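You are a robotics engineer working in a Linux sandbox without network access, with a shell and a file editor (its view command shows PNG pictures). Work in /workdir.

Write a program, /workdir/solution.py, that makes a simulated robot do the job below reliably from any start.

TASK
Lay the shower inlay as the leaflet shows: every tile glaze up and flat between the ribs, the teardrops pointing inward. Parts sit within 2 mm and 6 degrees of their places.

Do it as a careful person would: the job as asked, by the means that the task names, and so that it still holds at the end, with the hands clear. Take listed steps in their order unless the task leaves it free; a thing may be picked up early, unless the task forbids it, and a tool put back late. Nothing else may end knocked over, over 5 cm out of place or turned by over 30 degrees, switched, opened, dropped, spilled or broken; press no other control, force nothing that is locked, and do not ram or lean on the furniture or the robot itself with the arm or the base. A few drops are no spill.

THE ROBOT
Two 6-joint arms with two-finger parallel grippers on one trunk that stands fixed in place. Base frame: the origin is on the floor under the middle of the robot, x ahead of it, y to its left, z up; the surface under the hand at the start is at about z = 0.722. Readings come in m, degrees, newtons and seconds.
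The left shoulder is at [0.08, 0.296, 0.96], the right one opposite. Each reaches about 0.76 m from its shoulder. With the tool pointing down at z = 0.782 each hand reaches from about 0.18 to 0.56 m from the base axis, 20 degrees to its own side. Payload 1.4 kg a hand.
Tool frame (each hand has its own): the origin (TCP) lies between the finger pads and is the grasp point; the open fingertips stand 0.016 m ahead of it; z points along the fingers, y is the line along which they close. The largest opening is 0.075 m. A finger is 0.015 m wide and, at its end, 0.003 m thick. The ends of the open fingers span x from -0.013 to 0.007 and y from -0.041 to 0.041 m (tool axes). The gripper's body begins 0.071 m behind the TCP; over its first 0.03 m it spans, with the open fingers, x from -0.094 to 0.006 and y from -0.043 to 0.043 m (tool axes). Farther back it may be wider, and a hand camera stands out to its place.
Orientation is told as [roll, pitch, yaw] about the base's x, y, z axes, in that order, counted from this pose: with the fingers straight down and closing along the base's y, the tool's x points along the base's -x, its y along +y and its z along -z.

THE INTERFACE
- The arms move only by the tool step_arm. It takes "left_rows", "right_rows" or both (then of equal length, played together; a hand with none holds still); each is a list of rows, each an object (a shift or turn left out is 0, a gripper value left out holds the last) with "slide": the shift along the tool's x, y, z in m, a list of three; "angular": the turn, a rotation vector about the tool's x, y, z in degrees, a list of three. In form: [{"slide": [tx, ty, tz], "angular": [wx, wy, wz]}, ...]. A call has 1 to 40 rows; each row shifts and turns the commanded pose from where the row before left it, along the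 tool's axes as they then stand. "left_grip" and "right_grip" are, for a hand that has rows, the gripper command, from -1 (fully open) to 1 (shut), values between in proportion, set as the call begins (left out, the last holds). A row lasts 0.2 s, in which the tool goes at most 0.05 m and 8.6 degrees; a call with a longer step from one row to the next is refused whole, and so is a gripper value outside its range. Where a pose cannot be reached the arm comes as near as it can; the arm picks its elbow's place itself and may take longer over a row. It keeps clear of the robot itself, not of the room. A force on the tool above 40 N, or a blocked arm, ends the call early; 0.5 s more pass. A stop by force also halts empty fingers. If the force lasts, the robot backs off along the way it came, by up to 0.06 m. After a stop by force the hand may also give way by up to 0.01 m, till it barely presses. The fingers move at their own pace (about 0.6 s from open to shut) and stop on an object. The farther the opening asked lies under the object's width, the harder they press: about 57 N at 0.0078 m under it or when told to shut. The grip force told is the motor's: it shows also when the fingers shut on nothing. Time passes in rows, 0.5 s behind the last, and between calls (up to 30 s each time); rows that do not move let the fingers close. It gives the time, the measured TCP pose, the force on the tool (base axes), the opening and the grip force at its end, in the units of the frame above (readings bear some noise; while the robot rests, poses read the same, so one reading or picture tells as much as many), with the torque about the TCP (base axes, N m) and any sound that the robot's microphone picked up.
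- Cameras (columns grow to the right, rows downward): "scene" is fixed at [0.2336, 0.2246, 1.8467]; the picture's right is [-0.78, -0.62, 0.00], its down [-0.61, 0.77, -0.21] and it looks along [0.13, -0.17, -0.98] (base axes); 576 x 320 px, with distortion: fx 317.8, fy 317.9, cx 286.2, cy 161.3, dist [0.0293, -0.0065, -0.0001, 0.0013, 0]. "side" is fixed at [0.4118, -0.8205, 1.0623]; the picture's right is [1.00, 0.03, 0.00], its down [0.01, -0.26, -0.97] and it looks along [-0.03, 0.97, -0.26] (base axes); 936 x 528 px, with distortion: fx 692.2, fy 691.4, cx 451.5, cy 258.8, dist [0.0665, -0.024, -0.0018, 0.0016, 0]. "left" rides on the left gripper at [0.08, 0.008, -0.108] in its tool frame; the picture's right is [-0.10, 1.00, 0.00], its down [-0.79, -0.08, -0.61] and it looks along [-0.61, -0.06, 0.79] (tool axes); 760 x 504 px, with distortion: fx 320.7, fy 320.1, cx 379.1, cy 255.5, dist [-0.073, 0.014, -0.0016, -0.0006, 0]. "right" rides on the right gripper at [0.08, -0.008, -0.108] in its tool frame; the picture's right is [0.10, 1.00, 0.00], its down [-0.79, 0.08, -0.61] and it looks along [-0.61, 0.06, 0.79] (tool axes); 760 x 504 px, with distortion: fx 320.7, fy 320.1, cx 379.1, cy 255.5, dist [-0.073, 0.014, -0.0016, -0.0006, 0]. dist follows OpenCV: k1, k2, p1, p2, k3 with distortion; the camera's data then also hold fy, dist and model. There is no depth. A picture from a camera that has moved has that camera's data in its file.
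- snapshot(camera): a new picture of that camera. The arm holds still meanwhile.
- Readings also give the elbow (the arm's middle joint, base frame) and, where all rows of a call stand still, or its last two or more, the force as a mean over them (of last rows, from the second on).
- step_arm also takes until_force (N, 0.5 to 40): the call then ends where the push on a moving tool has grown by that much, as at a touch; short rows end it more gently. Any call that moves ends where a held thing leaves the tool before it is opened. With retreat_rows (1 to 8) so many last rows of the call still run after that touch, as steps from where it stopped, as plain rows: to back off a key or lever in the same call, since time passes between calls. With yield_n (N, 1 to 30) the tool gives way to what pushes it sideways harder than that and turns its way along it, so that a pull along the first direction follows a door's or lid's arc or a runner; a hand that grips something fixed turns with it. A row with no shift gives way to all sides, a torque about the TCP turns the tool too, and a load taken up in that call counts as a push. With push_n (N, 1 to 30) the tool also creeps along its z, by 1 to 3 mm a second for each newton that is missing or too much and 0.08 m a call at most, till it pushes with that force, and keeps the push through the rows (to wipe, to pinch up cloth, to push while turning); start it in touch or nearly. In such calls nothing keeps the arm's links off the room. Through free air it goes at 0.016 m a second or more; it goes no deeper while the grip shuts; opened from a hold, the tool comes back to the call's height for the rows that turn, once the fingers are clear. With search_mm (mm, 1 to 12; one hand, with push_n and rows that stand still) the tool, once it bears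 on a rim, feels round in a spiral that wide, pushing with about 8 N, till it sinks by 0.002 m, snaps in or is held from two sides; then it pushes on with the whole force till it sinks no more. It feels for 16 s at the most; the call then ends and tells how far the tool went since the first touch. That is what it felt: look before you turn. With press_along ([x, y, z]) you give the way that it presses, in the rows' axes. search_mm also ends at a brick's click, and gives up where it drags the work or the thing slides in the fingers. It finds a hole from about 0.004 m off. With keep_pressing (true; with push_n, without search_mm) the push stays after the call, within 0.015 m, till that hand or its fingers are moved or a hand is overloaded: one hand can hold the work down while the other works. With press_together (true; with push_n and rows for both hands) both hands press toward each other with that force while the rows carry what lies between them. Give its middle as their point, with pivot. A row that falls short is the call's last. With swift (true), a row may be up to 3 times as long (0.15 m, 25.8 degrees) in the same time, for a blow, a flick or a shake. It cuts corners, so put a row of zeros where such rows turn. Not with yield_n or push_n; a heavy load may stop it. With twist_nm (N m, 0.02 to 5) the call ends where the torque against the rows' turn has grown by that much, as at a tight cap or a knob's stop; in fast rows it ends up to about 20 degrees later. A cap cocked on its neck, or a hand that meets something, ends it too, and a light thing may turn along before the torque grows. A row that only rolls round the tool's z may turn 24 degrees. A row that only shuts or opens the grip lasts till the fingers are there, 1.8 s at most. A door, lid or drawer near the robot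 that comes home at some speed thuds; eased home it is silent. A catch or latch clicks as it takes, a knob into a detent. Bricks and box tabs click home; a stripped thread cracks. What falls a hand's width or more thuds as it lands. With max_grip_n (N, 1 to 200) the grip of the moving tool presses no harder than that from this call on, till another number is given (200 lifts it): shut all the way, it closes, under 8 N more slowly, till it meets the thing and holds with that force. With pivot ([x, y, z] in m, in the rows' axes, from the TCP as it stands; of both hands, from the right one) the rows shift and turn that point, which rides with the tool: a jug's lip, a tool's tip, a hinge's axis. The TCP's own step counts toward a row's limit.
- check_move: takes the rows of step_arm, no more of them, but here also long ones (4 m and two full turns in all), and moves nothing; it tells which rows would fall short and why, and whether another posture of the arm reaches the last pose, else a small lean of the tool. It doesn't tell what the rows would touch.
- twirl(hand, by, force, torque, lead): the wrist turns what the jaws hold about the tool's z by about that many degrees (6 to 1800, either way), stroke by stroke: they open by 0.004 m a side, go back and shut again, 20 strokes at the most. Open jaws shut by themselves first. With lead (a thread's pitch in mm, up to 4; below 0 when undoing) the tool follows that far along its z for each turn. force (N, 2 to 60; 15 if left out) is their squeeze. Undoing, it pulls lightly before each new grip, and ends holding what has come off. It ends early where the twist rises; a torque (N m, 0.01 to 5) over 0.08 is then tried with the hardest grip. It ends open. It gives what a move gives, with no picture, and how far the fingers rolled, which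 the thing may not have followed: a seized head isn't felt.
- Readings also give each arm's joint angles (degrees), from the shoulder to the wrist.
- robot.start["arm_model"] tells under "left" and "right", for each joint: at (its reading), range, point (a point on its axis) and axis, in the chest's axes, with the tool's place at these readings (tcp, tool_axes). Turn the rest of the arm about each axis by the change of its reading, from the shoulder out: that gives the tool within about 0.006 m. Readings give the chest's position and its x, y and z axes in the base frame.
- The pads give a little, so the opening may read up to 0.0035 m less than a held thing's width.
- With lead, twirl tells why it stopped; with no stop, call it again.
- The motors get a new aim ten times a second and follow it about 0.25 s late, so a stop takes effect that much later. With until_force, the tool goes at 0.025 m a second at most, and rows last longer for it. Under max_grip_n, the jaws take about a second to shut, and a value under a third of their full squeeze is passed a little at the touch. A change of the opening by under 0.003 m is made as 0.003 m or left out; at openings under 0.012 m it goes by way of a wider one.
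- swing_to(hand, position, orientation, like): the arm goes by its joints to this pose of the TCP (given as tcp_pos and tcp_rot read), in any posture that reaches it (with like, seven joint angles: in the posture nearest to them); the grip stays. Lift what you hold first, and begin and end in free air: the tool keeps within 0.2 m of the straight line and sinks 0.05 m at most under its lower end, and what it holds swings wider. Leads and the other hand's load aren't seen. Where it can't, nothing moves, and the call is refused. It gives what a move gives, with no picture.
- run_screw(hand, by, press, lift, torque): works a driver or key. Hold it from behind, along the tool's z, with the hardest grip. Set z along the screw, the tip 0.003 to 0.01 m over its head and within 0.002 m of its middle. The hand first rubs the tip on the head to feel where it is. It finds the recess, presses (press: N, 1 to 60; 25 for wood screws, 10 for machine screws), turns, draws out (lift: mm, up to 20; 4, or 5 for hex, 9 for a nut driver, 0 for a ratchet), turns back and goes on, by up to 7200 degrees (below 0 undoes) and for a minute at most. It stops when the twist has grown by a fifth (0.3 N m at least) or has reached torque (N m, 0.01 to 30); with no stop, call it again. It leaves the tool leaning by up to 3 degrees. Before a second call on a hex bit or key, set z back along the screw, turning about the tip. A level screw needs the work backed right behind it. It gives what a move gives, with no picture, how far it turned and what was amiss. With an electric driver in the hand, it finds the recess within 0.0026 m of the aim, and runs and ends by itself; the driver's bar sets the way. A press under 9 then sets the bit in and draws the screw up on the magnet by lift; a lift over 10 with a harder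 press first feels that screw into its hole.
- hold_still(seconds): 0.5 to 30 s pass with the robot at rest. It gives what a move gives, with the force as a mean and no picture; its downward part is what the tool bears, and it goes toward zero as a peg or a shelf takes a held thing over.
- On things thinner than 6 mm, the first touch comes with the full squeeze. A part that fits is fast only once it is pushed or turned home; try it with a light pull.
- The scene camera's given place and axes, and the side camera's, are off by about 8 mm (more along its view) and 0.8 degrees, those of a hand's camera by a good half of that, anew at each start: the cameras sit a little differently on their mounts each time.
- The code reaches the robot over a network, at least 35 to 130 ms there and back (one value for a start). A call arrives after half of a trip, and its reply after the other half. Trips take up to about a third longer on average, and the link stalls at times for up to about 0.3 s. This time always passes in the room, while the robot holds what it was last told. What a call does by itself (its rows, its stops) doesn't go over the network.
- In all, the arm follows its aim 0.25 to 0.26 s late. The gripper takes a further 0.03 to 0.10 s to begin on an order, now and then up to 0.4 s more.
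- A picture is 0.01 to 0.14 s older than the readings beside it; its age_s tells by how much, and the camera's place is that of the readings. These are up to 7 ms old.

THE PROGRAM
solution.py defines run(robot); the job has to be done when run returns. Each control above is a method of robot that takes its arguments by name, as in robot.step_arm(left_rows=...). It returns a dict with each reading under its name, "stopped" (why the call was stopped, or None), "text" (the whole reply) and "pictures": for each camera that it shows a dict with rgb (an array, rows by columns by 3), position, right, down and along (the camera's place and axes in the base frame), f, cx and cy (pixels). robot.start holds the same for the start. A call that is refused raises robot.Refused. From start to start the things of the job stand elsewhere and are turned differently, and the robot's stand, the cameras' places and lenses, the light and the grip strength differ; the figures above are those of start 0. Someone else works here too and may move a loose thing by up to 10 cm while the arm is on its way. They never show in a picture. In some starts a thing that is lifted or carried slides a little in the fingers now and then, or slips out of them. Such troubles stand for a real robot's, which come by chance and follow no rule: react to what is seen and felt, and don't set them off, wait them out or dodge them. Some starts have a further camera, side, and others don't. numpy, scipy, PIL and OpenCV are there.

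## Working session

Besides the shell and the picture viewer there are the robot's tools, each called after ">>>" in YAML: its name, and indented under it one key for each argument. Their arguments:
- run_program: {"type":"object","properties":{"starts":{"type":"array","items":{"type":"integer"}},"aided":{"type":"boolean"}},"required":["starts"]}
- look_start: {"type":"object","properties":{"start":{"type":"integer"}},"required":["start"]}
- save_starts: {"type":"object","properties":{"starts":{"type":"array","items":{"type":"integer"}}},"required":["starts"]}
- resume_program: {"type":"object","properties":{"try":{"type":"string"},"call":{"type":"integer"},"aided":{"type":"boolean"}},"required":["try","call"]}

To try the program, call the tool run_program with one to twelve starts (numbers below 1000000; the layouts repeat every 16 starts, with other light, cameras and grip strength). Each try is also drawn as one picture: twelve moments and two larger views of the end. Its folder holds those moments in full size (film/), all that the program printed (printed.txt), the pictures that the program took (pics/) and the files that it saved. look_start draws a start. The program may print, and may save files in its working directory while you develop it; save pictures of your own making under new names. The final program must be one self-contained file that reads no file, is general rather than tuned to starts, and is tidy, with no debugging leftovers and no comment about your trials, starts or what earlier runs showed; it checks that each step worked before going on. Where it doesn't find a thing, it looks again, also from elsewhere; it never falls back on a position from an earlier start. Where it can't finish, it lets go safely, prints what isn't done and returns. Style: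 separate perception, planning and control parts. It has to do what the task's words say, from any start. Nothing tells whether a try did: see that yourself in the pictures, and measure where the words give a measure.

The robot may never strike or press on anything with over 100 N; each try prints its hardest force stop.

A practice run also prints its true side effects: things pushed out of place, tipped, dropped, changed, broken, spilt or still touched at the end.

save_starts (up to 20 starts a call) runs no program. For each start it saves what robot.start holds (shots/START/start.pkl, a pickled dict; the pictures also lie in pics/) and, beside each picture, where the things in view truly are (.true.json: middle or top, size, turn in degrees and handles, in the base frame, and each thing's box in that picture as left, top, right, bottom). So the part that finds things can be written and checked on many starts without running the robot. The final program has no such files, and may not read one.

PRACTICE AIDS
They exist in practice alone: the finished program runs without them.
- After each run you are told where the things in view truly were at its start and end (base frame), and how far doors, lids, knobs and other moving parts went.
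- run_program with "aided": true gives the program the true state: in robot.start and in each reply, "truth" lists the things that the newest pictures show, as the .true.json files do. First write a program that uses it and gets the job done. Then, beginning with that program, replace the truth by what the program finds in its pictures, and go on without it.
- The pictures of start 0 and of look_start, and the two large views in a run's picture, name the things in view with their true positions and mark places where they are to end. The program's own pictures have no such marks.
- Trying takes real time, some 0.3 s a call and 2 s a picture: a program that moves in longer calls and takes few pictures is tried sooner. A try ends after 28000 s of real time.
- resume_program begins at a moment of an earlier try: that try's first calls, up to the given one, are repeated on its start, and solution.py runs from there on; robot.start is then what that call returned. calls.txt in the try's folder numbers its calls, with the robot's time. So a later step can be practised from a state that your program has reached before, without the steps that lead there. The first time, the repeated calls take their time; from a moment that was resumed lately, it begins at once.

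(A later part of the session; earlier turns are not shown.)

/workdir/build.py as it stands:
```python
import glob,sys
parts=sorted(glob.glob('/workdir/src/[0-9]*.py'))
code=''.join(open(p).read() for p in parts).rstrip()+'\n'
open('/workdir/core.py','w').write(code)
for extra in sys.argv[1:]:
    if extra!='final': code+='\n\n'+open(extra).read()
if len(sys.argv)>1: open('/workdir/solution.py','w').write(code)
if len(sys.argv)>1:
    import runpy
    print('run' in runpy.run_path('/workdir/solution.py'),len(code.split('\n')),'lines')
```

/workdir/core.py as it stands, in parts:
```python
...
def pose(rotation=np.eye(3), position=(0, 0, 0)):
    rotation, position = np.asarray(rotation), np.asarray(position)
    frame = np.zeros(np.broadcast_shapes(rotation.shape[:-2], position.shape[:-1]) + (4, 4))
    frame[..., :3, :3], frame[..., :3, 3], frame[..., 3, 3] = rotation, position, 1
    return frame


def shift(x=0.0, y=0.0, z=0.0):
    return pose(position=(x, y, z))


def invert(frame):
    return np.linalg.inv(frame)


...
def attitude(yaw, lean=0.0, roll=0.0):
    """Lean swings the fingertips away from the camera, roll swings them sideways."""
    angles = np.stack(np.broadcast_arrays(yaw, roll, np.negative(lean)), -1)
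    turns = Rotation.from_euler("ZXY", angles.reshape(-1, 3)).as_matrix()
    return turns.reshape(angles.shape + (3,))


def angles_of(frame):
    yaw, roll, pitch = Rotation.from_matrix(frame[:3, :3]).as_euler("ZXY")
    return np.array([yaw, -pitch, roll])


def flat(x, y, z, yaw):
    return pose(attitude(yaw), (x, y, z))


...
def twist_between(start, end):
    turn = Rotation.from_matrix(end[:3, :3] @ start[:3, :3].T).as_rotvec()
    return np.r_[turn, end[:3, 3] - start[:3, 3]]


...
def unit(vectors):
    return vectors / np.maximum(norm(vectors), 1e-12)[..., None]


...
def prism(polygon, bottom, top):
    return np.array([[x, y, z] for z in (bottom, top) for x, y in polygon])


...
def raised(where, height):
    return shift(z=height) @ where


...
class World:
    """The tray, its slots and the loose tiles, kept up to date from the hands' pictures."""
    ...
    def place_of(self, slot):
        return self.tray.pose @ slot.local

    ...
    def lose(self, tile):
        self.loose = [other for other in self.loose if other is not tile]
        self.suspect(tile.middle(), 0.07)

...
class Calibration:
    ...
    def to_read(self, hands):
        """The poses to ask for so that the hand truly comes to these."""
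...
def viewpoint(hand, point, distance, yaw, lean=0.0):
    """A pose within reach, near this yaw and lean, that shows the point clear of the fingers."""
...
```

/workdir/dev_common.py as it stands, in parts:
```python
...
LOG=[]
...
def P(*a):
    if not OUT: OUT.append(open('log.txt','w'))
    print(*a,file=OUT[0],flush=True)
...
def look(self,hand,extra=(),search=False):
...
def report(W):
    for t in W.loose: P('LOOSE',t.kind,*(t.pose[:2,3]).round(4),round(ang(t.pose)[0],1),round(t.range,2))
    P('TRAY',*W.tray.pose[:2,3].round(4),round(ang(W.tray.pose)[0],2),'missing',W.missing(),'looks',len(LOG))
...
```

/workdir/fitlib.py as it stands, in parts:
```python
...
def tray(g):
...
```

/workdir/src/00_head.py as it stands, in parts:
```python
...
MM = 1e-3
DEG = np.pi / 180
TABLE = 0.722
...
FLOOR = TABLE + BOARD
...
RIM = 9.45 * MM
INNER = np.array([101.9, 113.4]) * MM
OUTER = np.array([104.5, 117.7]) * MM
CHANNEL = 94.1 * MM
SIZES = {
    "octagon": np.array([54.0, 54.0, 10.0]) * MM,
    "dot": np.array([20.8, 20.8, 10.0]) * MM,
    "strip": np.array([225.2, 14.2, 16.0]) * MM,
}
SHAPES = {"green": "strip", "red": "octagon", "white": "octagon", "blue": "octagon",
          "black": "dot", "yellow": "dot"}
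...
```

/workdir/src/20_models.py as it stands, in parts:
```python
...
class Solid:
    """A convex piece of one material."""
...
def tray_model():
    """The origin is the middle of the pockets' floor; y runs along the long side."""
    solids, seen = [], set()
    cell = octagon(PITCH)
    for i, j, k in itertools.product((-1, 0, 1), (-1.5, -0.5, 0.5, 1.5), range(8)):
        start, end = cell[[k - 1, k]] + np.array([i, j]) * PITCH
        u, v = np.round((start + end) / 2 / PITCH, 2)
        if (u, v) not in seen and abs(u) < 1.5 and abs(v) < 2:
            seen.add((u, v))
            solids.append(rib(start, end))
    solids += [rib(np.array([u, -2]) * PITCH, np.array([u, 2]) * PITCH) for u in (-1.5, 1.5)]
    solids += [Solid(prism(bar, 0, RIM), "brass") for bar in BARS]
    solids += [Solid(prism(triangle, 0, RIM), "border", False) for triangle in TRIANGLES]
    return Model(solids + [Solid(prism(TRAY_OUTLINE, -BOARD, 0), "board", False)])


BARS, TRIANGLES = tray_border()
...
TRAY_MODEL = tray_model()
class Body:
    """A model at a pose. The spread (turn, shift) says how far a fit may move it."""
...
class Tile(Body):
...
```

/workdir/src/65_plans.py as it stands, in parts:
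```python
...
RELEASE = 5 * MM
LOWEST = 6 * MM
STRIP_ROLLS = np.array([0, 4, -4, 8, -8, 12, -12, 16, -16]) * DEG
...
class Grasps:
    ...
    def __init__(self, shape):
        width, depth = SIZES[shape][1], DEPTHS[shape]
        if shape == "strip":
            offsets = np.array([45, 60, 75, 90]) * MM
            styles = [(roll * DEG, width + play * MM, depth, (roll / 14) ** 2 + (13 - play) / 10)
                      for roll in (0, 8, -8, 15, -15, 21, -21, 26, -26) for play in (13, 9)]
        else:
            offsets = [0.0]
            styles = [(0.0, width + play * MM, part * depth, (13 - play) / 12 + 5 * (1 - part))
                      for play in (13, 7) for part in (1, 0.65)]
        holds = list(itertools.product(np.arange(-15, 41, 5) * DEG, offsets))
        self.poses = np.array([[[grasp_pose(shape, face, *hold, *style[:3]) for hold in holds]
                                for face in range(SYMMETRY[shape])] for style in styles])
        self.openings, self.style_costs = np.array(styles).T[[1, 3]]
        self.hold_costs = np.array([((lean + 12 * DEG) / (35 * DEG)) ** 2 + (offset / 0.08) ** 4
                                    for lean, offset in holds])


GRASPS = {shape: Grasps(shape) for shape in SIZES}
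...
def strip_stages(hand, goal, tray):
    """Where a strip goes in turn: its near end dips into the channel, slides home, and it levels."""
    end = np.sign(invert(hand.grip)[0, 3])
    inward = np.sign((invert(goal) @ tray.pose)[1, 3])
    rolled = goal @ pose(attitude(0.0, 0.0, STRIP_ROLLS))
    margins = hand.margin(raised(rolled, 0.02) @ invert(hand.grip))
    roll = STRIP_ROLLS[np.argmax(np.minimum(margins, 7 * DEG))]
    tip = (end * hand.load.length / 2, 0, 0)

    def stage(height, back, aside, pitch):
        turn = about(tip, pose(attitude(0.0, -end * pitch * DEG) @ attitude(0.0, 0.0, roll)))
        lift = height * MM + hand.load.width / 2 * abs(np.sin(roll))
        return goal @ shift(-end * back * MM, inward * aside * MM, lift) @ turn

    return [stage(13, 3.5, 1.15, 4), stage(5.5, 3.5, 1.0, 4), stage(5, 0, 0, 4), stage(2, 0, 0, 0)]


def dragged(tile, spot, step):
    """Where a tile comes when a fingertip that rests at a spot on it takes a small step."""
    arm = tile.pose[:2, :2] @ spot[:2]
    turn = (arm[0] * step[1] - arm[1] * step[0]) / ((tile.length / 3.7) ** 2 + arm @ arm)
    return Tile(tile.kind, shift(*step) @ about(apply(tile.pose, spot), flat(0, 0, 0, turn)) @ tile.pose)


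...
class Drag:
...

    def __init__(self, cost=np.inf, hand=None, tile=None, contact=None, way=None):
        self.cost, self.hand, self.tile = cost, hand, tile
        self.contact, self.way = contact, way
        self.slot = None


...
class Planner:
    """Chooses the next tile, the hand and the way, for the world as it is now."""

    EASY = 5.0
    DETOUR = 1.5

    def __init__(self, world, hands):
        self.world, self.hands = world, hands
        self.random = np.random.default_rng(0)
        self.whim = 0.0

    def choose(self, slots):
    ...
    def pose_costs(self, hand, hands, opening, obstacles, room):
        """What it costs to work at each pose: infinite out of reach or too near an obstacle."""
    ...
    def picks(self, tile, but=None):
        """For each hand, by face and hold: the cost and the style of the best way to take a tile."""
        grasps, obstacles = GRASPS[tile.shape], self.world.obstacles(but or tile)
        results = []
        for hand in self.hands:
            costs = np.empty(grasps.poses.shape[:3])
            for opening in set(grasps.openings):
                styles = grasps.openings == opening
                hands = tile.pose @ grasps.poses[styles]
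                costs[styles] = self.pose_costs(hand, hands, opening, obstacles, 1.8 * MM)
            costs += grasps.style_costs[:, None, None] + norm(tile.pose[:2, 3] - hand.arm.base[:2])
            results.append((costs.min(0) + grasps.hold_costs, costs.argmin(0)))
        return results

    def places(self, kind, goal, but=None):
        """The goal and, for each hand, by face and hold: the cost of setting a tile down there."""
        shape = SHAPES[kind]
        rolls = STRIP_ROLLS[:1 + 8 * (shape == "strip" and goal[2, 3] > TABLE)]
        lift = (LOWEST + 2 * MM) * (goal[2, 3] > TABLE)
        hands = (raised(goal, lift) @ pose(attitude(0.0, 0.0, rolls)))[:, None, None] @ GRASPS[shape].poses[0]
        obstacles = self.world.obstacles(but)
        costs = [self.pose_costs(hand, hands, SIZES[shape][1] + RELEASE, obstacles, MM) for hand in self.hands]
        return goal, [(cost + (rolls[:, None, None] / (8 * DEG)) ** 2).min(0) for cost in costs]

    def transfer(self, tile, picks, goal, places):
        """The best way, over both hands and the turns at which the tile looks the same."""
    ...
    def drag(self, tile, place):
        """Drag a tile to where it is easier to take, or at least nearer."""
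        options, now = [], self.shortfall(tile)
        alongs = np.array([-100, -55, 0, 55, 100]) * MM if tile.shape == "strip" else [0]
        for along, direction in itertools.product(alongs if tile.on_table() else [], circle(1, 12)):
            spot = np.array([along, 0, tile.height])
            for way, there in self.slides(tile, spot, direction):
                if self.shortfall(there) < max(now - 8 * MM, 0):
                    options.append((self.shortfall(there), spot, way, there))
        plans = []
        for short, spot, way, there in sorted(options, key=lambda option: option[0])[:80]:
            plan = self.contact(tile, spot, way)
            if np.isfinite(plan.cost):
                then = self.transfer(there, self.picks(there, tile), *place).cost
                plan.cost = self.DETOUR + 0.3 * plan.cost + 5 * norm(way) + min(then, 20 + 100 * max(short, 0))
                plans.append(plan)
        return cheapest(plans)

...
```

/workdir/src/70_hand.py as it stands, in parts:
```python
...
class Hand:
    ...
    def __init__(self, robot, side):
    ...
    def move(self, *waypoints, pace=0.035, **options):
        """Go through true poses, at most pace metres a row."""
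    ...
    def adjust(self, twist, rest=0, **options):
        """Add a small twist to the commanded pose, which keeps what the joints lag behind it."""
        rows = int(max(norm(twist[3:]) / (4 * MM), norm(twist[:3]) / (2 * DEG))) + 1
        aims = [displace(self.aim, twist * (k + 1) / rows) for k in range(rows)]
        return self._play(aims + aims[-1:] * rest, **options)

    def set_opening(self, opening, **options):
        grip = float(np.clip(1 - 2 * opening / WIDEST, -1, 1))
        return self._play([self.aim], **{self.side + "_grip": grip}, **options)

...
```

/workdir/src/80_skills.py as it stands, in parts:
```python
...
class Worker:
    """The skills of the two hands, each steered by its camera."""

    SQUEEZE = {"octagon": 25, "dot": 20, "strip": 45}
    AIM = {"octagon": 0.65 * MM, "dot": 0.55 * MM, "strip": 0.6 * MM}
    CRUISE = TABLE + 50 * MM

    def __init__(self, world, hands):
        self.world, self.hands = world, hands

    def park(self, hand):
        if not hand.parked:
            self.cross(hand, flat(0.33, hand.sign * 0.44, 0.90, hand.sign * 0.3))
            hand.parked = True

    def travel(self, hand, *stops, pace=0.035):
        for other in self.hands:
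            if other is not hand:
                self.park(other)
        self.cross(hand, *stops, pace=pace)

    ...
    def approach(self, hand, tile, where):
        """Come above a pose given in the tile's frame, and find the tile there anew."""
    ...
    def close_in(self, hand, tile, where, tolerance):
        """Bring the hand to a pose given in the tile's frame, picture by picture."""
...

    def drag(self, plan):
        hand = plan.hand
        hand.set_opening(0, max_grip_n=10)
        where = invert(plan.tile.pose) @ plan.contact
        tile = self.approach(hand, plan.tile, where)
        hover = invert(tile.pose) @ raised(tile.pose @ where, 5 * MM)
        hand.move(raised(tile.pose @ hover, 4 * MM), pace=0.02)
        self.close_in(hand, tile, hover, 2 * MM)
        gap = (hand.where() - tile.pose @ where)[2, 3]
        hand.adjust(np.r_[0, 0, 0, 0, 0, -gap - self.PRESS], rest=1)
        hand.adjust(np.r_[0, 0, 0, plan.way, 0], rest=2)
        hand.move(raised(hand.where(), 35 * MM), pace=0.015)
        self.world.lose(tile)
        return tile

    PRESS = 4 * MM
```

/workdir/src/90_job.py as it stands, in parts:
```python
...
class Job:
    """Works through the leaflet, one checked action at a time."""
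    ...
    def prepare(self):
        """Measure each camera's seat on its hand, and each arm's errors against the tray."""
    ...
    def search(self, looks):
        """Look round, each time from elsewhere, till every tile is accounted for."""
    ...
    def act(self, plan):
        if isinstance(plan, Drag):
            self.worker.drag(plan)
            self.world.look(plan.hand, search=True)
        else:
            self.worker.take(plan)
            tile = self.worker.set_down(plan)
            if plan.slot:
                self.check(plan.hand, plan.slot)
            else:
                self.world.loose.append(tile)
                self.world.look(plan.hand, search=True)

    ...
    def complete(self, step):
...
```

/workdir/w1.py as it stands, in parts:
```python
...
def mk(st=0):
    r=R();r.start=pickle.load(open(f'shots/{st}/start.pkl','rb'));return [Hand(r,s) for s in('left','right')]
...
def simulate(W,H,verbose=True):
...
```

View /workdir/tmp/v.png

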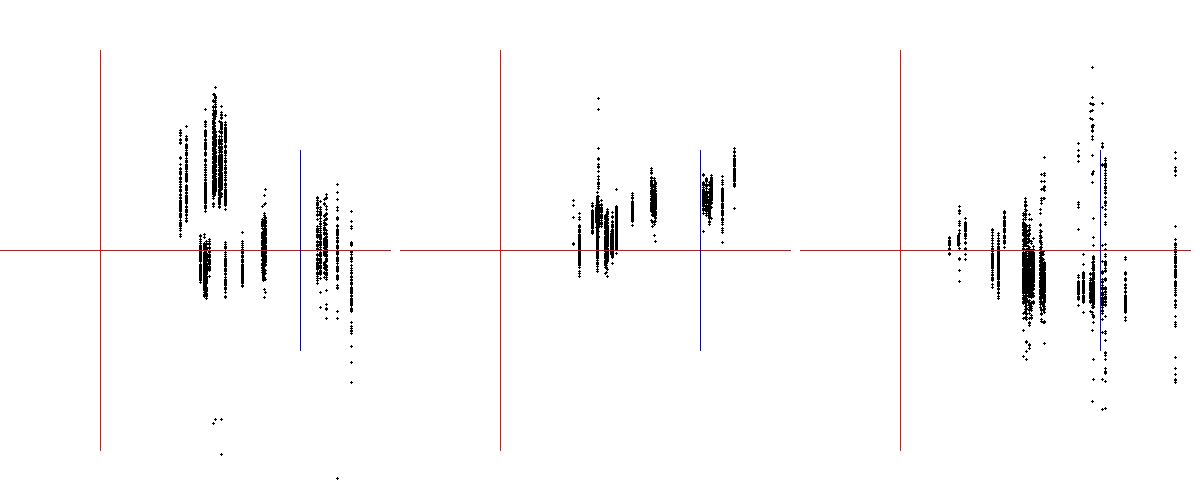

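```bash
cd /workdir && python - <<'EOF'
p='src/00_head.py';s=open(p).read()
s=s.replace("[101.9, 113.4]","[101.8, 113.2]").replace("[104.5, 117.7]","[105.8, 117.6]").replace("[225.2, 14.2, 16.0]","[225.0, 14.2, 16.0]")
open(p,'w').write(s)
p='src/20_models.py';s=open(p).read()
s=s.replace("""    solids += [Solid(prism(bar, 0, RIM), "brass") for bar in BARS]
""","""    for bar in BARS:
        crest = np.clip(bar, -INNER - [2 * MM, 1], INNER + [2 * MM, 1])
        solids.append(Solid(prism(crest, 0.6 * MM, RIM), "brass"))
        if (crest != bar).any():
            solids.append(Solid(prism(crest + np.sign(bar) * [2 * MM, 0], 0, RIM), "brass", False))
""")
open(p,'w').write(s)
EOF
python build.py; python w8.py; python w4.py | cut -c1-110 | head -7; for s in 5 8; do grep -A12 'PLAN drag' runs/011_start$s/log.txt | cut -c1-170; done
```

```text
24 0.9417385958963976
('bar', 'u', 'in', 0, 'board') 2411 d [-0.    0.13] sd [0.02 0.04] mean miss -0.11 rms 0.08
('bar', 'u', 'in', 1, 'board') 314 d [ 0.02 -0.15] sd [0.03 0.14] mean miss -0.13 rms 0.1
('bar', 'v', 'in', 0, 'board') 1085 d [-0.17  0.19] sd [0.03 0.04] mean miss 0.04 rms 0.08
('bar', 'v', 'out', 0, 'board') 61 d [ 81359.46 107900.92] sd [123162.03 163340.42] mean miss -0.07 rms 0.15
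('bar', 'v', 'out', 1, 'wood') 2578 d [ 0.29 -0.61] sd [0.03 0.05] mean miss -0.23 rms 0.17
('longrib', -1, 0) 1082 d [ 0.06 -0.16] sd [0.02 0.05] mean miss 0.02 rms 0.07
('longrib', -1, 3) 195 d [0.08 0.51] sd [0.05 0.15] mean miss 0.19 rms 0.21
('longrib', 0, 4) 503 d [-0.06  0.06] sd [0.06 0.07] mean miss 0.0 rms 0.07
('longrib', 1, 0) 222 d [0.05 0.56] sd [0.04 0.15] mean miss -0.23 rms 0.1
('longrib', 1, 3) 967 d [-0.04  0.  ] sd [0.05 0.12] mean miss -0.06 rms 0.08
('rib', 0) 11781 d [0.01 0.01] sd [0.   0.01] mean miss 0.01 rms 0.07
('rib', 3) 9270 d [ 0.03 -0.08] sd [0.   0.02] mean miss 0.03 rms 0.08
('rib', 4) 2082 d [-0.03  0.17] sd [0.03 0.05] mean miss 0.13 rms 0.12
011_start2 9 L,W,H,band,px [225.6   14.27  16.09   2.08  -0.11] sd [0.61 0.34 0.18 0.31 0.2 ] rms 0.16 xy [1.4
011_start2 12 L,W,H,band,px [226.41  14.22  15.84   1.89  -0.06] sd [0.43 0.12 0.14 0.23 0.12] rms 0.27 xy [-0
011_start5 8 L,W,H,band,px [233.52  14.53  15.29   2.14  -0.08] sd [1.68 0.14 0.22 0.38 0.2 ] rms 0.55 xy [4.7
011_start8 6 L,W,H,band,px [223.38  14.16  15.02   1.97  -0.02] sd [0.44 0.2  0.19 0.28 0.18] rms 0.27 xy [-1.
011_start8 3 L,W,H,band,px [219.18  14.    15.93   1.58  -0.14] sd [6.09 2.65 1.36 2.3  0.41] rms 0.13 xy [2.3
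008_start0 11 L,W,H,band,px [225.19  14.23  16.73   2.17  -0.21] sd [0.35 0.12 0.13 0.21 0.11] rms 0.15 xy [-1
008_start0 7 L,W,H,band,px [226.23  14.39  16.21   1.64  -0.03] sd [0.56 0.32 0.23 0.33 0.16] rms 0.11 xy [0.6
PLAN drag green right 5.00 [ 744.33 -311.2   722.  ] [-99.21  -0.     0.  ] spot [54.87  2.06 17.44] att [-95.53  -0.    40.  ] way [-90.   0.] None 3.8s t 80.3
  #71 r sure10 d[ 0.01 -0.29  0.13  0.32  1.01  2.26] z64.2 loose 19
  #72 r sure10 d[-0.01 -0.13  0.04  0.08  0.16  0.96] z28.8
    adjust [-0.02  0.25 -0.24  0.06 -0.65 -6.41] lag [0.95 0.51 1.62] F [-3.   0.2  1. ]
  #73 r sure10 d[ 0.01 -0.03  0.    0.03  0.03  0.24] z22.4
    adjust [ 0.    0.    0.    0.    0.   -8.97] lag [ 4.89 -0.63  6.99] F [-0.2 -0.1  1.8]
    adjust [  0.   0.   0. -90.   0.   0.] lag [ 5.99 -0.42  5.58] F [2.9 0.2 0. ]
  #74 r sure10 d[ 0.29  0.52 -0.02 -0.42  0.59 -4.09] z48.6 loose 19
PLAN take green right 2.82 [ 677.96 -312.48  722.  ] [55.34 -0.    0.  ] grasp [-0. 30. -8.] [-60.5  -0.2   8.1] 28.0 green tile at (94, 0) mm in the tray 0.1s t 205.8
  #75 r sure11 d[ 0.44  0.03  0.02  0.21  1.29 -0.23] z54.5 loose 19
  #76 r sure11 d[ 0.02  0.03 -0.13 -0.2  -0.57 -0.13] z21.2
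    adjust [ -0.03   0.1    0.33  -0.12   1.09 -13.05] lag [-1.04 -1.51  0.18] F [-3.4 -0.6  0.1]
  #77 r sure11 d[ 0.01  0.02  0.01 -0.17  0.5  -0.19] z8.6
PLAN drag green left 4.68 [725.65 152.43 722.  ] [86.87 -0.    0.  ] spot [55.42 -2.3  17.05] att [ 97.11   0.   -30.  ] way [-77.94  45.  ] None 4.4s t 66.0
  #43 l sure11 d[-0.32  0.04 -0.07 -0.2  -1.87  2.61] z66.8 loose 19
  #44 l sure11 d[ 0.17  0.13 -0.06  0.23  0.15 -0.28] z26.5
    adjust [ 0.21 -0.26  0.3   0.31  0.13 -4.49] lag [-0.5  -0.47  0.95] F [-2.8  1.1  0.7]
  #45 l sure11 d[ 0.09  0.11  0.01 -0.11  0.52 -0.3 ] z21.5
    adjust [ 0.    0.    0.    0.    0.   -8.49] lag [ 2.69 -1.    5.38] F [-4.6 -0.1  2.3]
    adjust [  0.     0.     0.   -77.94  45.     0.  ] lag [-1.24 -0.12 -1.06] F [ 2.2  0.  -0.3]
  #46 l sure10 d[ 0.04  0.04  0.09 -0.04  0.4  -1.52] z44.6 loose 18
  #47 l sure11 d[ 0.15 -0.    0.29  0.6   1.81 -0.97] z130.5 loose 18
  #48 r sure10 d[-0.07  0.27 -0.12 -0.68  0.24 -0.9 ] z149.6 loose 18
  #49 l sure11 d[-0.05 -0.13  0.07 -1.04  0.13 -0.29] z141.9 loose 18
  #50 l sure11 d[-0.29  0.33 -0.04 -0.7  -1.21 -0.68] z137.7 loose 18
  #51 l sure11 d[-0.04 -0.18  0.1   0.78  1.21 -0.13] z123.0 loose 18
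--
PLAN drag green left 4.98 [695.45 153.63 722.  ] [86.85 -0.    0.  ] spot [ 0.21 -2.33 17.05] att [-87.97   0.    30.  ] way [-60.62  35.  ] None 6.1s t 273.6
  #64 l sure11 d[ 0.07  0.    0.08 -0.6   1.04 -0.16] z61.8 loose 19
TROUBLE the tile is not where it was
  #65 l sure11 d[-0.03 -0.04  0.11 -0.06 -0.11 -0.52] z130.4 loose 18
  #66 l sure11 d[-0.02 -0.15  0.08 -0.04 -0.06  0.46] z135.5 loose 18
  #67 l sure11 d[ 0.03 -0.12 -0.1  -0.35 -0.53 -0.63] z132.5 loose 18
  #68 r sure00 d[ 0.  0.  0.  0.  0. -0.] z151.5 loose 18
  #69 l sure10 d[ 0.01 -0.04 -0.04  0.32 -0.15  0.13] z143.4 loose 18
  #70 l sure10 d[ 0.02 -0.   -0.02  0.03 -0.06 -0.32] z127.6 loose 18
NO PLAN ['green tile at (94, 0) mm in the tray'] [] 0.0s
TROUBLE no tile can be had
  #71 r sure11 d[ 0.14 -0.01 -0.08  0.33  0.08  0.34] z131.4 loose 17
  #72 r sure11 d[ 0.13  0.11  0.09 -0.13  1.38 -0.04] z153.0 loose 18Traceback (most recent call last):
  File "/workdir/w8.py", line 33, in <module>
    A=np.array(G[k]);s=A[:,1]/A[:,0];d=A[:,2]/A[:,0]
                       ~^^^^^
IndexError: too many indices for array: array is 1-dimensional, but 2 were indexed
```

```bash
cd /workdir && python show.py 011_start8 43,45,46,47,63,64 f
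```

```text
(no output)
```

View /workdir/tmp/v.png

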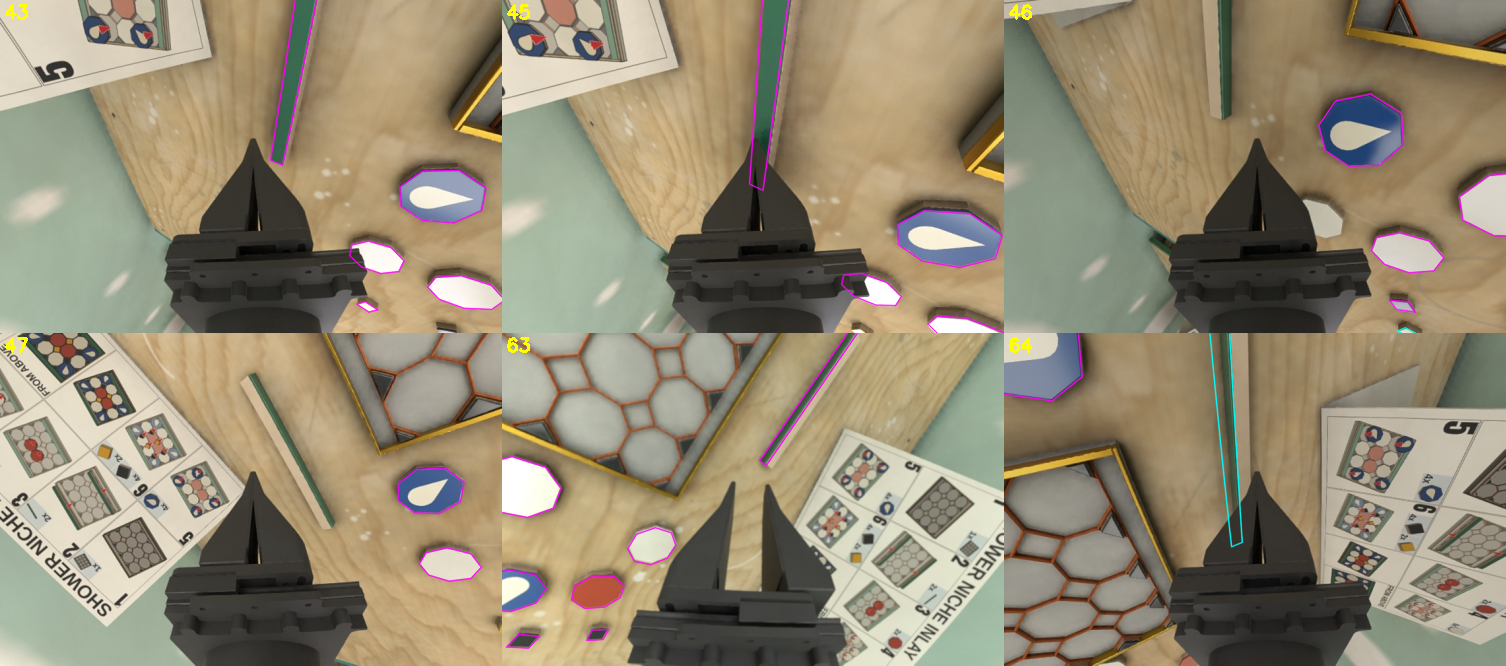

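```bash
cd /workdir && python - <<'EOF'
p='src/65_plans.py';s=open(p).read()
s=s.replace("""        self.hold_costs = np.array([((lean + 12 * DEG) / (35 * DEG)) ** 2 + (offset / 0.08) ** 4
                                    for lean, offset in holds])
""","""        best, breadth = np.array((-5, 16) if shape == "strip" else (-12, 35)) * DEG
        self.hold_costs = np.array([((lean - best) / breadth) ** 2 + (offset / 0.08) ** 4
                                    for lean, offset in holds])
""")
s=s.replace("""    return [stage(13, 3.5, 1.15, 4), stage(5.5, 3.5, 1.0, 4), stage(5, 0, 0, 4), stage(2, 0, 0, 0)]""",
"""    return [stage(13, 3, 0.9, 2.5), stage(6, 3, 0.7, 2.5), stage(5.5, -0.5, 0.5, 2.2), stage(2, -0.2, 0.2, 0)]""")
s=s.replace("results.append((costs.min(0) + grasps.hold_costs, costs.argmin(0)))","results.append((costs.min(0), costs.argmin(0)))")
s=s.replace("""        shape = SHAPES[kind]
        rolls = STRIP_ROLLS[:1 + 8 * (shape == "strip" and goal[2, 3] > TABLE)]
        lift = (LOWEST + 2 * MM) * (goal[2, 3] > TABLE)
        hands = (raised(goal, lift) @ pose(attitude(0.0, 0.0, rolls)))[:, None, None] @ GRASPS[shape].poses[0]
        obstacles = self.world.obstacles(but)
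        costs = [self.pose_costs(hand, hands, SIZES[shape][1] + RELEASE, obstacles, MM) for hand in self.hands]
        return goal, [(cost + (rolls[:, None, None] / (8 * DEG)) ** 2).min(0) for cost in costs]
""","""        shape, in_tray = SHAPES[kind], goal[2, 3] > TABLE
        rolls = STRIP_ROLLS if shape == "strip" and in_tray else np.zeros(1)
        above = raised(goal, (LOWEST + 2 * MM) * in_tray) @ pose(attitude(0.0, 0.0, rolls))
        hands, obstacles = above[:, None, None] @ GRASPS[shape].poses[0], self.world.obstacles(but)
        extra = (rolls[:, None, None] / (8 * DEG)) ** 2 + GRASPS[shape].hold_costs * (1 if in_tray else 0.1)
        return goal, [(self.pose_costs(hand, hands, SIZES[shape][1] + RELEASE, obstacles, MM) + extra).min(0)
                      for hand in self.hands]
""")
s=s.replace("EASY = 5.0","EASY = 4.0")
s=s.replace("""    def __init__(self, cost=np.inf, hand=None, tile=None, contact=None, way=None):
        self.cost, self.hand, self.tile = cost, hand, tile
        self.contact, self.way = contact, way
        self.slot = None
""","""    def __init__(self, cost=np.inf, hand=None, tile=None, contact=None, way=None):
        self.cost, self.hand, self.tile = cost, hand, tile
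        self.contact, self.way = contact, way
        self.slot = self.end = None
""")
s=s.replace("""            spot = np.array([along, 0, tile.height])
""","""            spot = drag_spot(tile, along, direction)
""")
s=s.replace("""                then = self.transfer(there, self.picks(there, tile), *place).cost
                plan.cost = self.DETOUR + 0.3""","""                plan.end, then = there, self.transfer(there, self.picks(there, tile), *place).cost
                plan.cost = self.DETOUR + 0.3""")
s=s.replace('''def dragged(tile, spot, step):''','''def drag_spot(tile, along, direction):
    """Where to press on a tile. A strip that is drawn sideways tips unless its back edge is hooked."""
    heading = direction @ tile.pose[:2, :2]
    if tile.shape != "strip":
        return np.r_[heading * tile.width / 4, tile.height]
    hooked = abs(heading[1]) > 0.3
    return np.array([along, -np.sign(heading[1]) * hooked * (tile.width / 2 + 1.5 * MM), tile.height])


def dragged(tile, spot, step):''')
open(p,'w').write(s)
p='src/80_skills.py';s=open(p).read()
s=s.replace("""    CRUISE = TABLE + 50 * MM
""","""    CRUISE = TABLE + 50 * MM
    PRESS = 5 * MM
""")
s=s[:s.index("    def drag(self, plan):")]+'''    def drag(self, plan):
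        hand = plan.hand
        hand.set_opening(0, max_grip_n=10)
        where = invert(plan.tile.pose) @ plan.contact
        tile = self.approach(hand, plan.tile, where)
        hover = invert(tile.pose) @ raised(tile.pose @ where, 4 * MM)
        hand.move(raised(tile.pose @ hover, 4 * MM), pace=0.02)
        self.close_in(hand, tile, hover, 1.2 * MM)
        gap = (hand.where() - tile.pose @ where)[2, 3]
        hand.glide([0, 0, -gap - self.PRESS])
        hand.glide([*plan.way, 0])
        hand.glide([*-3 * MM * unit(plan.way) * (tile.shape == "strip"), self.PRESS + 8 * MM])
        hand.move(raised(hand.where(), 30 * MM), pace=0.015)
        return tile


'''
open(p,'w').write(s)
p='src/70_hand.py';s=open(p).read()
s=s.replace('''    def set_opening(self''','''    def glide(self, way):
        """Shift the hand slowly, keeping whatever it presses with."""
        start, end = self.calibration.to_read(np.array([self.where(), shift(*way) @ self.where()]))
        return self.adjust(twist_between(start, end), rest=2)

    def set_opening(self''')
open(p,'w').write(s)
p='src/90_job.py';s=open(p).read()
s=s.replace("""            self.worker.drag(plan)
            self.world.look(plan.hand, search=True)
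""","""            tile = self.worker.drag(plan)
            tile.pose = plan.end.pose
            self.world.lose(tile)
            self.world.look(plan.hand, search=True)
""")
open(p,'w').write(s)
EOF
cat > dev_c.py <<'EOF'
def check(self,hand,slot):
    slot.filled=True;P('CHECK',slot,len(LOG));self.world.look(hand)
    T=self.world.place_of(slot);yaw=angles_of(hand.where())[0]
    self.worker.travel(hand,viewpoint(hand,T[:3,3]+.07*unit(self.world.tray.pose[:3,3]-T[:3,3]),.2,yaw));self.world.look(hand)
Job.check=check
def run2(robot):
    J=Job(robot);W=J.world;K=J.worker
    J.prepare();J.search(24);report(W)
    J.complete(W.steps[0])
    for h in J.hands:
        K.travel(h,viewpoint(h,W.tray.pose[:3,3],.22,-h.sign*70*DEG));W.look(h)
    for h in J.hands: K.park(h)
EOF
python build.py dev_common.py dev_c.py && python w1.py | head -3; cat > w9.py <<'EOF'
from w1 import *
def layout(run):
    W=World()
    for l in open(f'runs/{run}/log.txt'):
        f=l.split()
        if f and f[0]=='LOOSE': W.loose.append(Tile(f[1],flat(float(f[2]),float(f[3]),TABLE,float(f[4])*DEG)))
        if f and f[0]=='TRAY': W.tray=Body(TRAY_MODEL,flat(float(f[1]),float(f[2]),FLOOR,float(f[3])*DEG));break
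    return W
if __name__=='__main__':
    for run in sys.argv[1:]: print(run);simulate(layout(run),mk(),False)
EOF
python w9.py 011_start2 011_start5 011_start8
```

```text
True 2034 lines
  take green left 1.66 [0.6 0.4] grasp [180.  -0.  -8.] [50.6  0.1  8.5] 27.2 slot [0.31 0.14] 0.2s
  take green left 2.30 [0.58 0.02] grasp [-0. 10.  8.] [-63.2   0.1   8.5] 27.2 slot [0.49 0.14] 0.1s
  take red left 0.28 [0.26 0.41] grasp [ -0. -10.   0.] [-5.6  0.   5. ] 67.0 slot [0.4  0.17] 0.1s
011_start2
  take green left 0.95 [0.58 0.2 ] grasp [180. -10.   0.] [52.  -0.   9.5] 27.2 slot [0.49 0.1 ] 0.2s
  take green right 1.83 [ 0.62 -0.19] grasp [  0.  -5. -15.] [-51.3  -0.5   7.5] 27.2 slot [0.31 0.11] 0.1s
total 2.3
011_start5
  drag green left 3.75 [0.69 0.22] -60.0 spot [ 1.39 10.48 17.35] att [-96.63  -0.    30.  ] way [-77.94  45.  ] -> [0.61 0.26] -48.0 5.9s
  take green left 1.44 [0.61 0.26] grasp [-0. -0.  8.] [-65.6   0.1   8.5] 27.2 slot [ 0.36 -0.02] 0.1s
  drag green right 5.69 [ 0.74 -0.31] -99.0 spot [ 0.25 10.65 17.74] att [-106.04   -0.     40.  ] way [-90.   0.] -> [ 0.65 -0.31] -102.0 3.0s
  take green right 3.23 [ 0.65 -0.31] grasp [180.  10. -15.] [63.2  0.5  7.5] 27.2 slot [ 0.55 -0.03] 0.1s
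total 10.9
011_start8
  drag green right 5.36 [ 0.69 -0.1 ] -102.0 spot [-1.01 10.4  17.74] att [-72.94   0.    40.  ] way [-35.   -60.62] -> [ 0.65 -0.16] -113.0 4.0s
  take green right 3.05 [ 0.65 -0.16] grasp [180.  10. -15.] [63.2  0.5  7.5] 27.2 slot [0.41 0.07] 0.1s
  drag green left 7.52 [0.73 0.15] 87.0 spot [ -0.85 -10.49  17.74] att [-117.38   -0.     40.  ] way [-90.   0.] -> [0.64 0.15] 85.0 3.6s
  take green left 5.11 [0.64 0.15] grasp [180.   5.  15.] [64.3 -0.5  7.5] 27.2 slot [0.6  0.07] 3.6s
total 13.1
```

>>> run_program:
  starts: [1,6,8,10,13]

```text
start 1: the program ran to its end; ended at 352 s after 272 calls; force stops 0; side effects: none; picture: runs/012_start1/film.png
truly, at the start (base frame, m): teardrop tile middle [0.414, -0.259, 0.727], turned 109.0 degrees; white octagon tile middle [0.609, -0.152, 0.727], turned -60.0 degrees; white octagon tile middle [0.501, 0.331, 0.727], turned -73.0 degrees; teardrop tile middle [0.405, 0.226, 0.727], turned -140.0 degrees; white octagon tile middle [0.402, -0.158, 0.727], turned -93.0 degrees; red octagon tile middle [0.597, -0.256, 0.727], turned -101.0 degrees; red octagon tile middle [0.39, 0.34, 0.727], turned -101.0 degrees; white octagon tile middle [0.508, -0.146, 0.727], turned -93.0 degrees; teardrop tile middle [0.586, 0.239, 0.727], turned -176.0 degrees; white octagon tile middle [0.505, 0.253, 0.727], turned -93.0 degrees; white octagon tile middle [0.587, 0.323, 0.727], turned -110.0 degrees; teardrop tile middle [0.496, -0.229, 0.727], turned -95.0 degrees; black dot tile middle [0.488, -0.35, 0.727], turned -67.0 degrees; yellow dot tile middle [0.524, 0.421, 0.727], turned -96.0 degrees; black dot tile middle [0.366, -0.339, 0.727], turned 157.0 degrees; black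 dot tile middle [0.568, 0.395, 0.727], turned -124.0 degrees
truly, at the end (base frame, m): teardrop tile middle [0.414, -0.259, 0.727], turned 109.0 degrees; white octagon tile middle [0.609, -0.152, 0.727], turned -60.0 degrees; white octagon tile middle [0.501, 0.331, 0.727], turned -73.0 degrees; teardrop tile middle [0.405, 0.226, 0.727], turned -140.0 degrees; white octagon tile middle [0.402, -0.158, 0.727], turned -93.0 degrees; red octagon tile middle [0.597, -0.256, 0.727], turned -101.0 degrees; red octagon tile middle [0.39, 0.34, 0.727], turned -101.0 degrees; white octagon tile middle [0.508, -0.146, 0.727], turned -93.0 degrees; teardrop tile middle [0.586, 0.239, 0.727], turned -176.0 degrees; white octagon tile middle [0.505, 0.253, 0.727], turned -93.0 degrees; white octagon tile middle [0.587, 0.323, 0.727], turned -110.0 degrees; teardrop tile middle [0.496, -0.229, 0.727], turned -95.0 degrees; black dot tile middle [0.488, -0.35, 0.727], turned -67.0 degrees; yellow dot tile middle [0.524, 0.421, 0.727], turned -96.0 degrees; black dot tile middle [0.366, -0.339, 0.727], turned 157.0 degrees; black dot tile middle [0.568, 0.395, 0.727], turned -124.0 degrees

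start 6: the program ran to its end; ended at 648 s after 251 calls; force stops 1, the hardest at 40 N; side effects: none; picture: runs/012_start6/film.png
truly, at the start (base frame, m): teardrop tile middle [0.413, -0.135, 0.727], turned 167.0 degrees; white octagon tile middle [0.621, -0.064, 0.727], turned -86.0 degrees; white octagon tile middle [0.501, 0.435, 0.727], turned -98.0 degrees; teardrop tile middle [0.397, 0.332, 0.727], turned -53.0 degrees; white octagon tile middle [0.395, -0.043, 0.727], turned -100.0 degrees; red octagon tile middle [0.569, -0.155, 0.727], turned -100.0 degrees; red octagon tile middle [0.396, 0.417, 0.727], turned -79.0 degrees; white octagon tile middle [0.518, -0.062, 0.727], turned -106.0 degrees; teardrop tile middle [0.581, 0.345, 0.727], turned -172.0 degrees; white octagon tile middle [0.498, 0.307, 0.727], turned -94.0 degrees; white octagon tile middle [0.669, 0.38, 0.727], turned -80.0 degrees; teardrop tile middle [0.491, -0.165, 0.727], turned -96.0 degrees; black dot tile middle [0.512, -0.226, 0.727], turned -79.0 degrees; yellow dot tile middle [0.416, 0.481, 0.727], turned -89.0 degrees; black dot tile middle [0.371, -0.232, 0.727], turned -120.0 degrees; black dot tile middle [0.585, 0.531, 0.727], turned -81.0 degrees
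truly, at the end (base frame, m): teardrop tile middle [0.413, -0.135, 0.727], turned 167.0 degrees; white octagon tile middle [0.621, -0.064, 0.727], turned -86.0 degrees; white octagon tile middle [0.501, 0.435, 0.727], turned -98.0 degrees; teardrop tile middle [0.397, 0.332, 0.727], turned -53.0 degrees; white octagon tile middle [0.395, -0.043, 0.727], turned -100.0 degrees; red octagon tile middle [0.569, -0.155, 0.727], turned -100.0 degrees; red octagon tile middle [0.396, 0.417, 0.727], turned -79.0 degrees; white octagon tile middle [0.518, -0.062, 0.727], turned -106.0 degrees; teardrop tile middle [0.581, 0.345, 0.727], turned -172.0 degrees; white octagon tile middle [0.498, 0.307, 0.727], turned -94.0 degrees; white octagon tile middle [0.669, 0.38, 0.727], turned -80.0 degrees; teardrop tile middle [0.491, -0.165, 0.727], turned -96.0 degrees; black dot tile middle [0.512, -0.226, 0.727], turned -79.0 degrees; yellow dot tile middle [0.416, 0.481, 0.727], turned -89.0 degrees; black dot tile middle [0.371, -0.232, 0.727], turned -120.0 degrees; black dot tile middle [0.585, 0.531, 0.727], turned -81.0 degrees

start 8: the program ran to its end; ended at 446 s after 295 calls; force stops 3, the hardest at 40 N; side effects: none; picture: runs/012_start8/film.png
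truly, at the start (base frame, m): teardrop tile middle [0.412, -0.213, 0.727], turned 6.0 degrees; white octagon tile middle [0.613, -0.099, 0.727], turned -92.0 degrees; white octagon tile middle [0.496, 0.368, 0.727], turned -78.0 degrees; teardrop tile middle [0.367, 0.28, 0.727], turned 102.0 degrees; white octagon tile middle [0.369, -0.09, 0.727], turned -81.0 degrees; red octagon tile middle [0.58, -0.184, 0.727], turned -80.0 degrees; red octagon tile middle [0.359, 0.386, 0.727], turned -100.0 degrees; white octagon tile middle [0.475, -0.076, 0.727], turned -86.0 degrees; teardrop tile middle [0.578, 0.268, 0.727], turned -152.0 degrees; white octagon tile middle [0.472, 0.281, 0.727], turned -98.0 degrees; white octagon tile middle [0.582, 0.377, 0.727], turned -121.0 degrees; teardrop tile middle [0.5, -0.194, 0.727], turned -96.0 degrees; black dot tile middle [0.531, -0.27, 0.727], turned 170.0 degrees; yellow dot tile middle [0.54, 0.497, 0.727], turned -104.0 degrees; black dot tile middle [0.35, -0.19, 0.727], turned -56.0 degrees; black dot tile middle [0.452, 0.459, 0.727], turned -131.0 degrees
truly, at the end (base frame, m): teardrop tile middle [0.412, -0.213, 0.727], turned 6.0 degrees; white octagon tile middle [0.613, -0.099, 0.727], turned -92.0 degrees; white octagon tile middle [0.496, 0.368, 0.727], turned -78.0 degrees; teardrop tile middle [0.367, 0.28, 0.727], turned 102.0 degrees; white octagon tile middle [0.369, -0.09, 0.727], turned -81.0 degrees; red octagon tile middle [0.58, -0.184, 0.727], turned -80.0 degrees; red octagon tile middle [0.359, 0.386, 0.727], turned -100.0 degrees; white octagon tile middle [0.475, -0.076, 0.727], turned -86.0 degrees; teardrop tile middle [0.578, 0.268, 0.727], turned -152.0 degrees; white octagon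 tile middle [0.472, 0.281, 0.727], turned -98.0 degrees; white octagon tile middle [0.582, 0.377, 0.727], turned -121.0 degrees; teardrop tile middle [0.5, -0.194, 0.727], turned -96.0 degrees; black dot tile middle [0.531, -0.27, 0.727], turned 170.0 degrees; yellow dot tile middle [0.54, 0.497, 0.727], turned -104.0 degrees; black dot tile middle [0.35, -0.19, 0.727], turned -56.0 degrees; black dot tile middle [0.452, 0.459, 0.727], turned -131.0 degrees

start 10: the program ran to its end; ended at 282 s after 232 calls; force stops 0; side effects: none; picture: runs/012_start10/film.png
truly, at the start (base frame, m): teardrop tile middle [0.279, -0.264, 0.727], turned 177.0 degrees; white octagon tile middle [0.495, -0.123, 0.727], turned -85.0 degrees; white octagon tile middle [0.393, 0.333, 0.727], turned 114.0 degrees; teardrop tile middle [0.293, 0.241, 0.727], turned 119.0 degrees; white octagon tile middle [0.33, -0.135, 0.727], turned -106.0 degrees; red octagon tile middle [0.504, -0.227, 0.727], turned -105.0 degrees; red octagon tile middle [0.3, 0.325, 0.727], turned -101.0 degrees; white octagon tile middle [0.41, -0.179, 0.727], turned 96.0 degrees; teardrop tile middle [0.527, 0.229, 0.727], turned -169.0 degrees; white octagon tile middle [0.43, 0.248, 0.727], turned -98.0 degrees; white octagon tile middle [0.517, 0.332, 0.727], turned -92.0 degrees; teardrop tile middle [0.368, -0.263, 0.727], turned 160.0 degrees; black dot tile middle [0.377, -0.341, 0.727], turned -84.0 degrees; yellow dot tile middle [0.399, 0.44, 0.727], turned -79.0 degrees; black dot tile middle [0.276, -0.206, 0.727], turned -129.0 degrees; black dot tile middle [0.53, 0.394, 0.727], turned -118.0 degrees
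truly, at the end (base frame, m): teardrop tile middle [0.279, -0.264, 0.727], turned 177.0 degrees; white octagon tile middle [0.495, -0.123, 0.727], turned -85.0 degrees; white octagon tile middle [0.393, 0.333, 0.727], turned 114.0 degrees; teardrop tile middle [0.293, 0.241, 0.727], turned 119.0 degrees; white octagon tile middle [0.33, -0.135, 0.727], turned -106.0 degrees; red octagon tile middle [0.504, -0.227, 0.727], turned -105.0 degrees; red octagon tile middle [0.3, 0.325, 0.727], turned -101.0 degrees; white octagon tile middle [0.41, -0.179, 0.727], turned 96.0 degrees; teardrop tile middle [0.527, 0.229, 0.727], turned -169.0 degrees; white octagon tile middle [0.43, 0.248, 0.727], turned -98.0 degrees; white octagon tile middle [0.517, 0.332, 0.727], turned -92.0 degrees; teardrop tile middle [0.368, -0.263, 0.727], turned 160.0 degrees; black dot tile middle [0.377, -0.341, 0.727], turned -84.0 degrees; yellow dot tile middle [0.399, 0.44, 0.727], turned -79.0 degrees; black dot tile middle [0.276, -0.206, 0.727], turned -129.0 degrees; black dot tile middle [0.53, 0.394, 0.727], turned -118.0 degrees

start 13: the program ran to its end; ended at 1232 s after 524 calls; force stops 0; side effects: none; picture: runs/012_start13/film.png
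truly, at the start (base frame, m): teardrop tile middle [0.403, -0.315, 0.727], turned -166.0 degrees; white octagon tile middle [0.604, -0.211, 0.727], turned -85.0 degrees; white octagon tile middle [0.492, 0.261, 0.727], turned -92.0 degrees; teardrop tile middle [0.38, 0.166, 0.727], turned -79.0 degrees; white octagon tile middle [0.364, -0.175, 0.727], turned -87.0 degrees; red octagon tile middle [0.59, -0.326, 0.727], turned -88.0 degrees; red octagon tile middle [0.366, 0.292, 0.727], turned -172.0 degrees; white octagon tile middle [0.513, -0.218, 0.727], turned -71.0 degrees; teardrop tile middle [0.597, 0.156, 0.727], turned 171.0 degrees; white octagon tile middle [0.513, 0.16, 0.727], turned -85.0 degrees; white octagon tile middle [0.583, 0.265, 0.727], turned -132.0 degrees; teardrop tile middle [0.506, -0.305, 0.727], turned -151.0 degrees; black dot tile middle [0.47, -0.38, 0.727], turned -96.0 degrees; yellow dot tile middle [0.427, 0.299, 0.727], turned -64.0 degrees; black dot tile middle [0.365, -0.409, 0.727], turned -175.0 degrees; black dot tile middle [0.48, 0.364, 0.727], turned -133.0 degrees
truly, at the end (base frame, m): teardrop tile middle [0.403, -0.315, 0.727], turned -166.0 degrees; white octagon tile middle [0.604, -0.211, 0.727], turned -85.0 degrees; white octagon tile middle [0.492, 0.261, 0.727], turned -92.0 degrees; teardrop tile middle [0.38, 0.166, 0.727], turned -79.0 degrees; white octagon tile middle [0.364, -0.175, 0.727], turned -87.0 degrees; red octagon tile middle [0.59, -0.326, 0.727], turned -88.0 degrees; red octagon tile middle [0.366, 0.292, 0.727], turned -172.0 degrees; white octagon tile middle [0.513, -0.218, 0.727], turned -71.0 degrees; teardrop tile middle [0.597, 0.156, 0.727], turned 171.0 degrees;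 white octagon tile middle [0.513, 0.16, 0.727], turned -85.0 degrees; white octagon tile middle [0.583, 0.265, 0.727], turned -132.0 degrees; teardrop tile middle [0.506, -0.305, 0.727], turned -151.0 degrees; black dot tile middle [0.47, -0.38, 0.727], turned -96.0 degrees; yellow dot tile middle [0.427, 0.299, 0.727], turned -64.0 degrees; black dot tile middle [0.365, -0.409, 0.727], turned -175.0 degrees; black dot tile middle [0.48, 0.364, 0.727], turned -133.0 degrees
```

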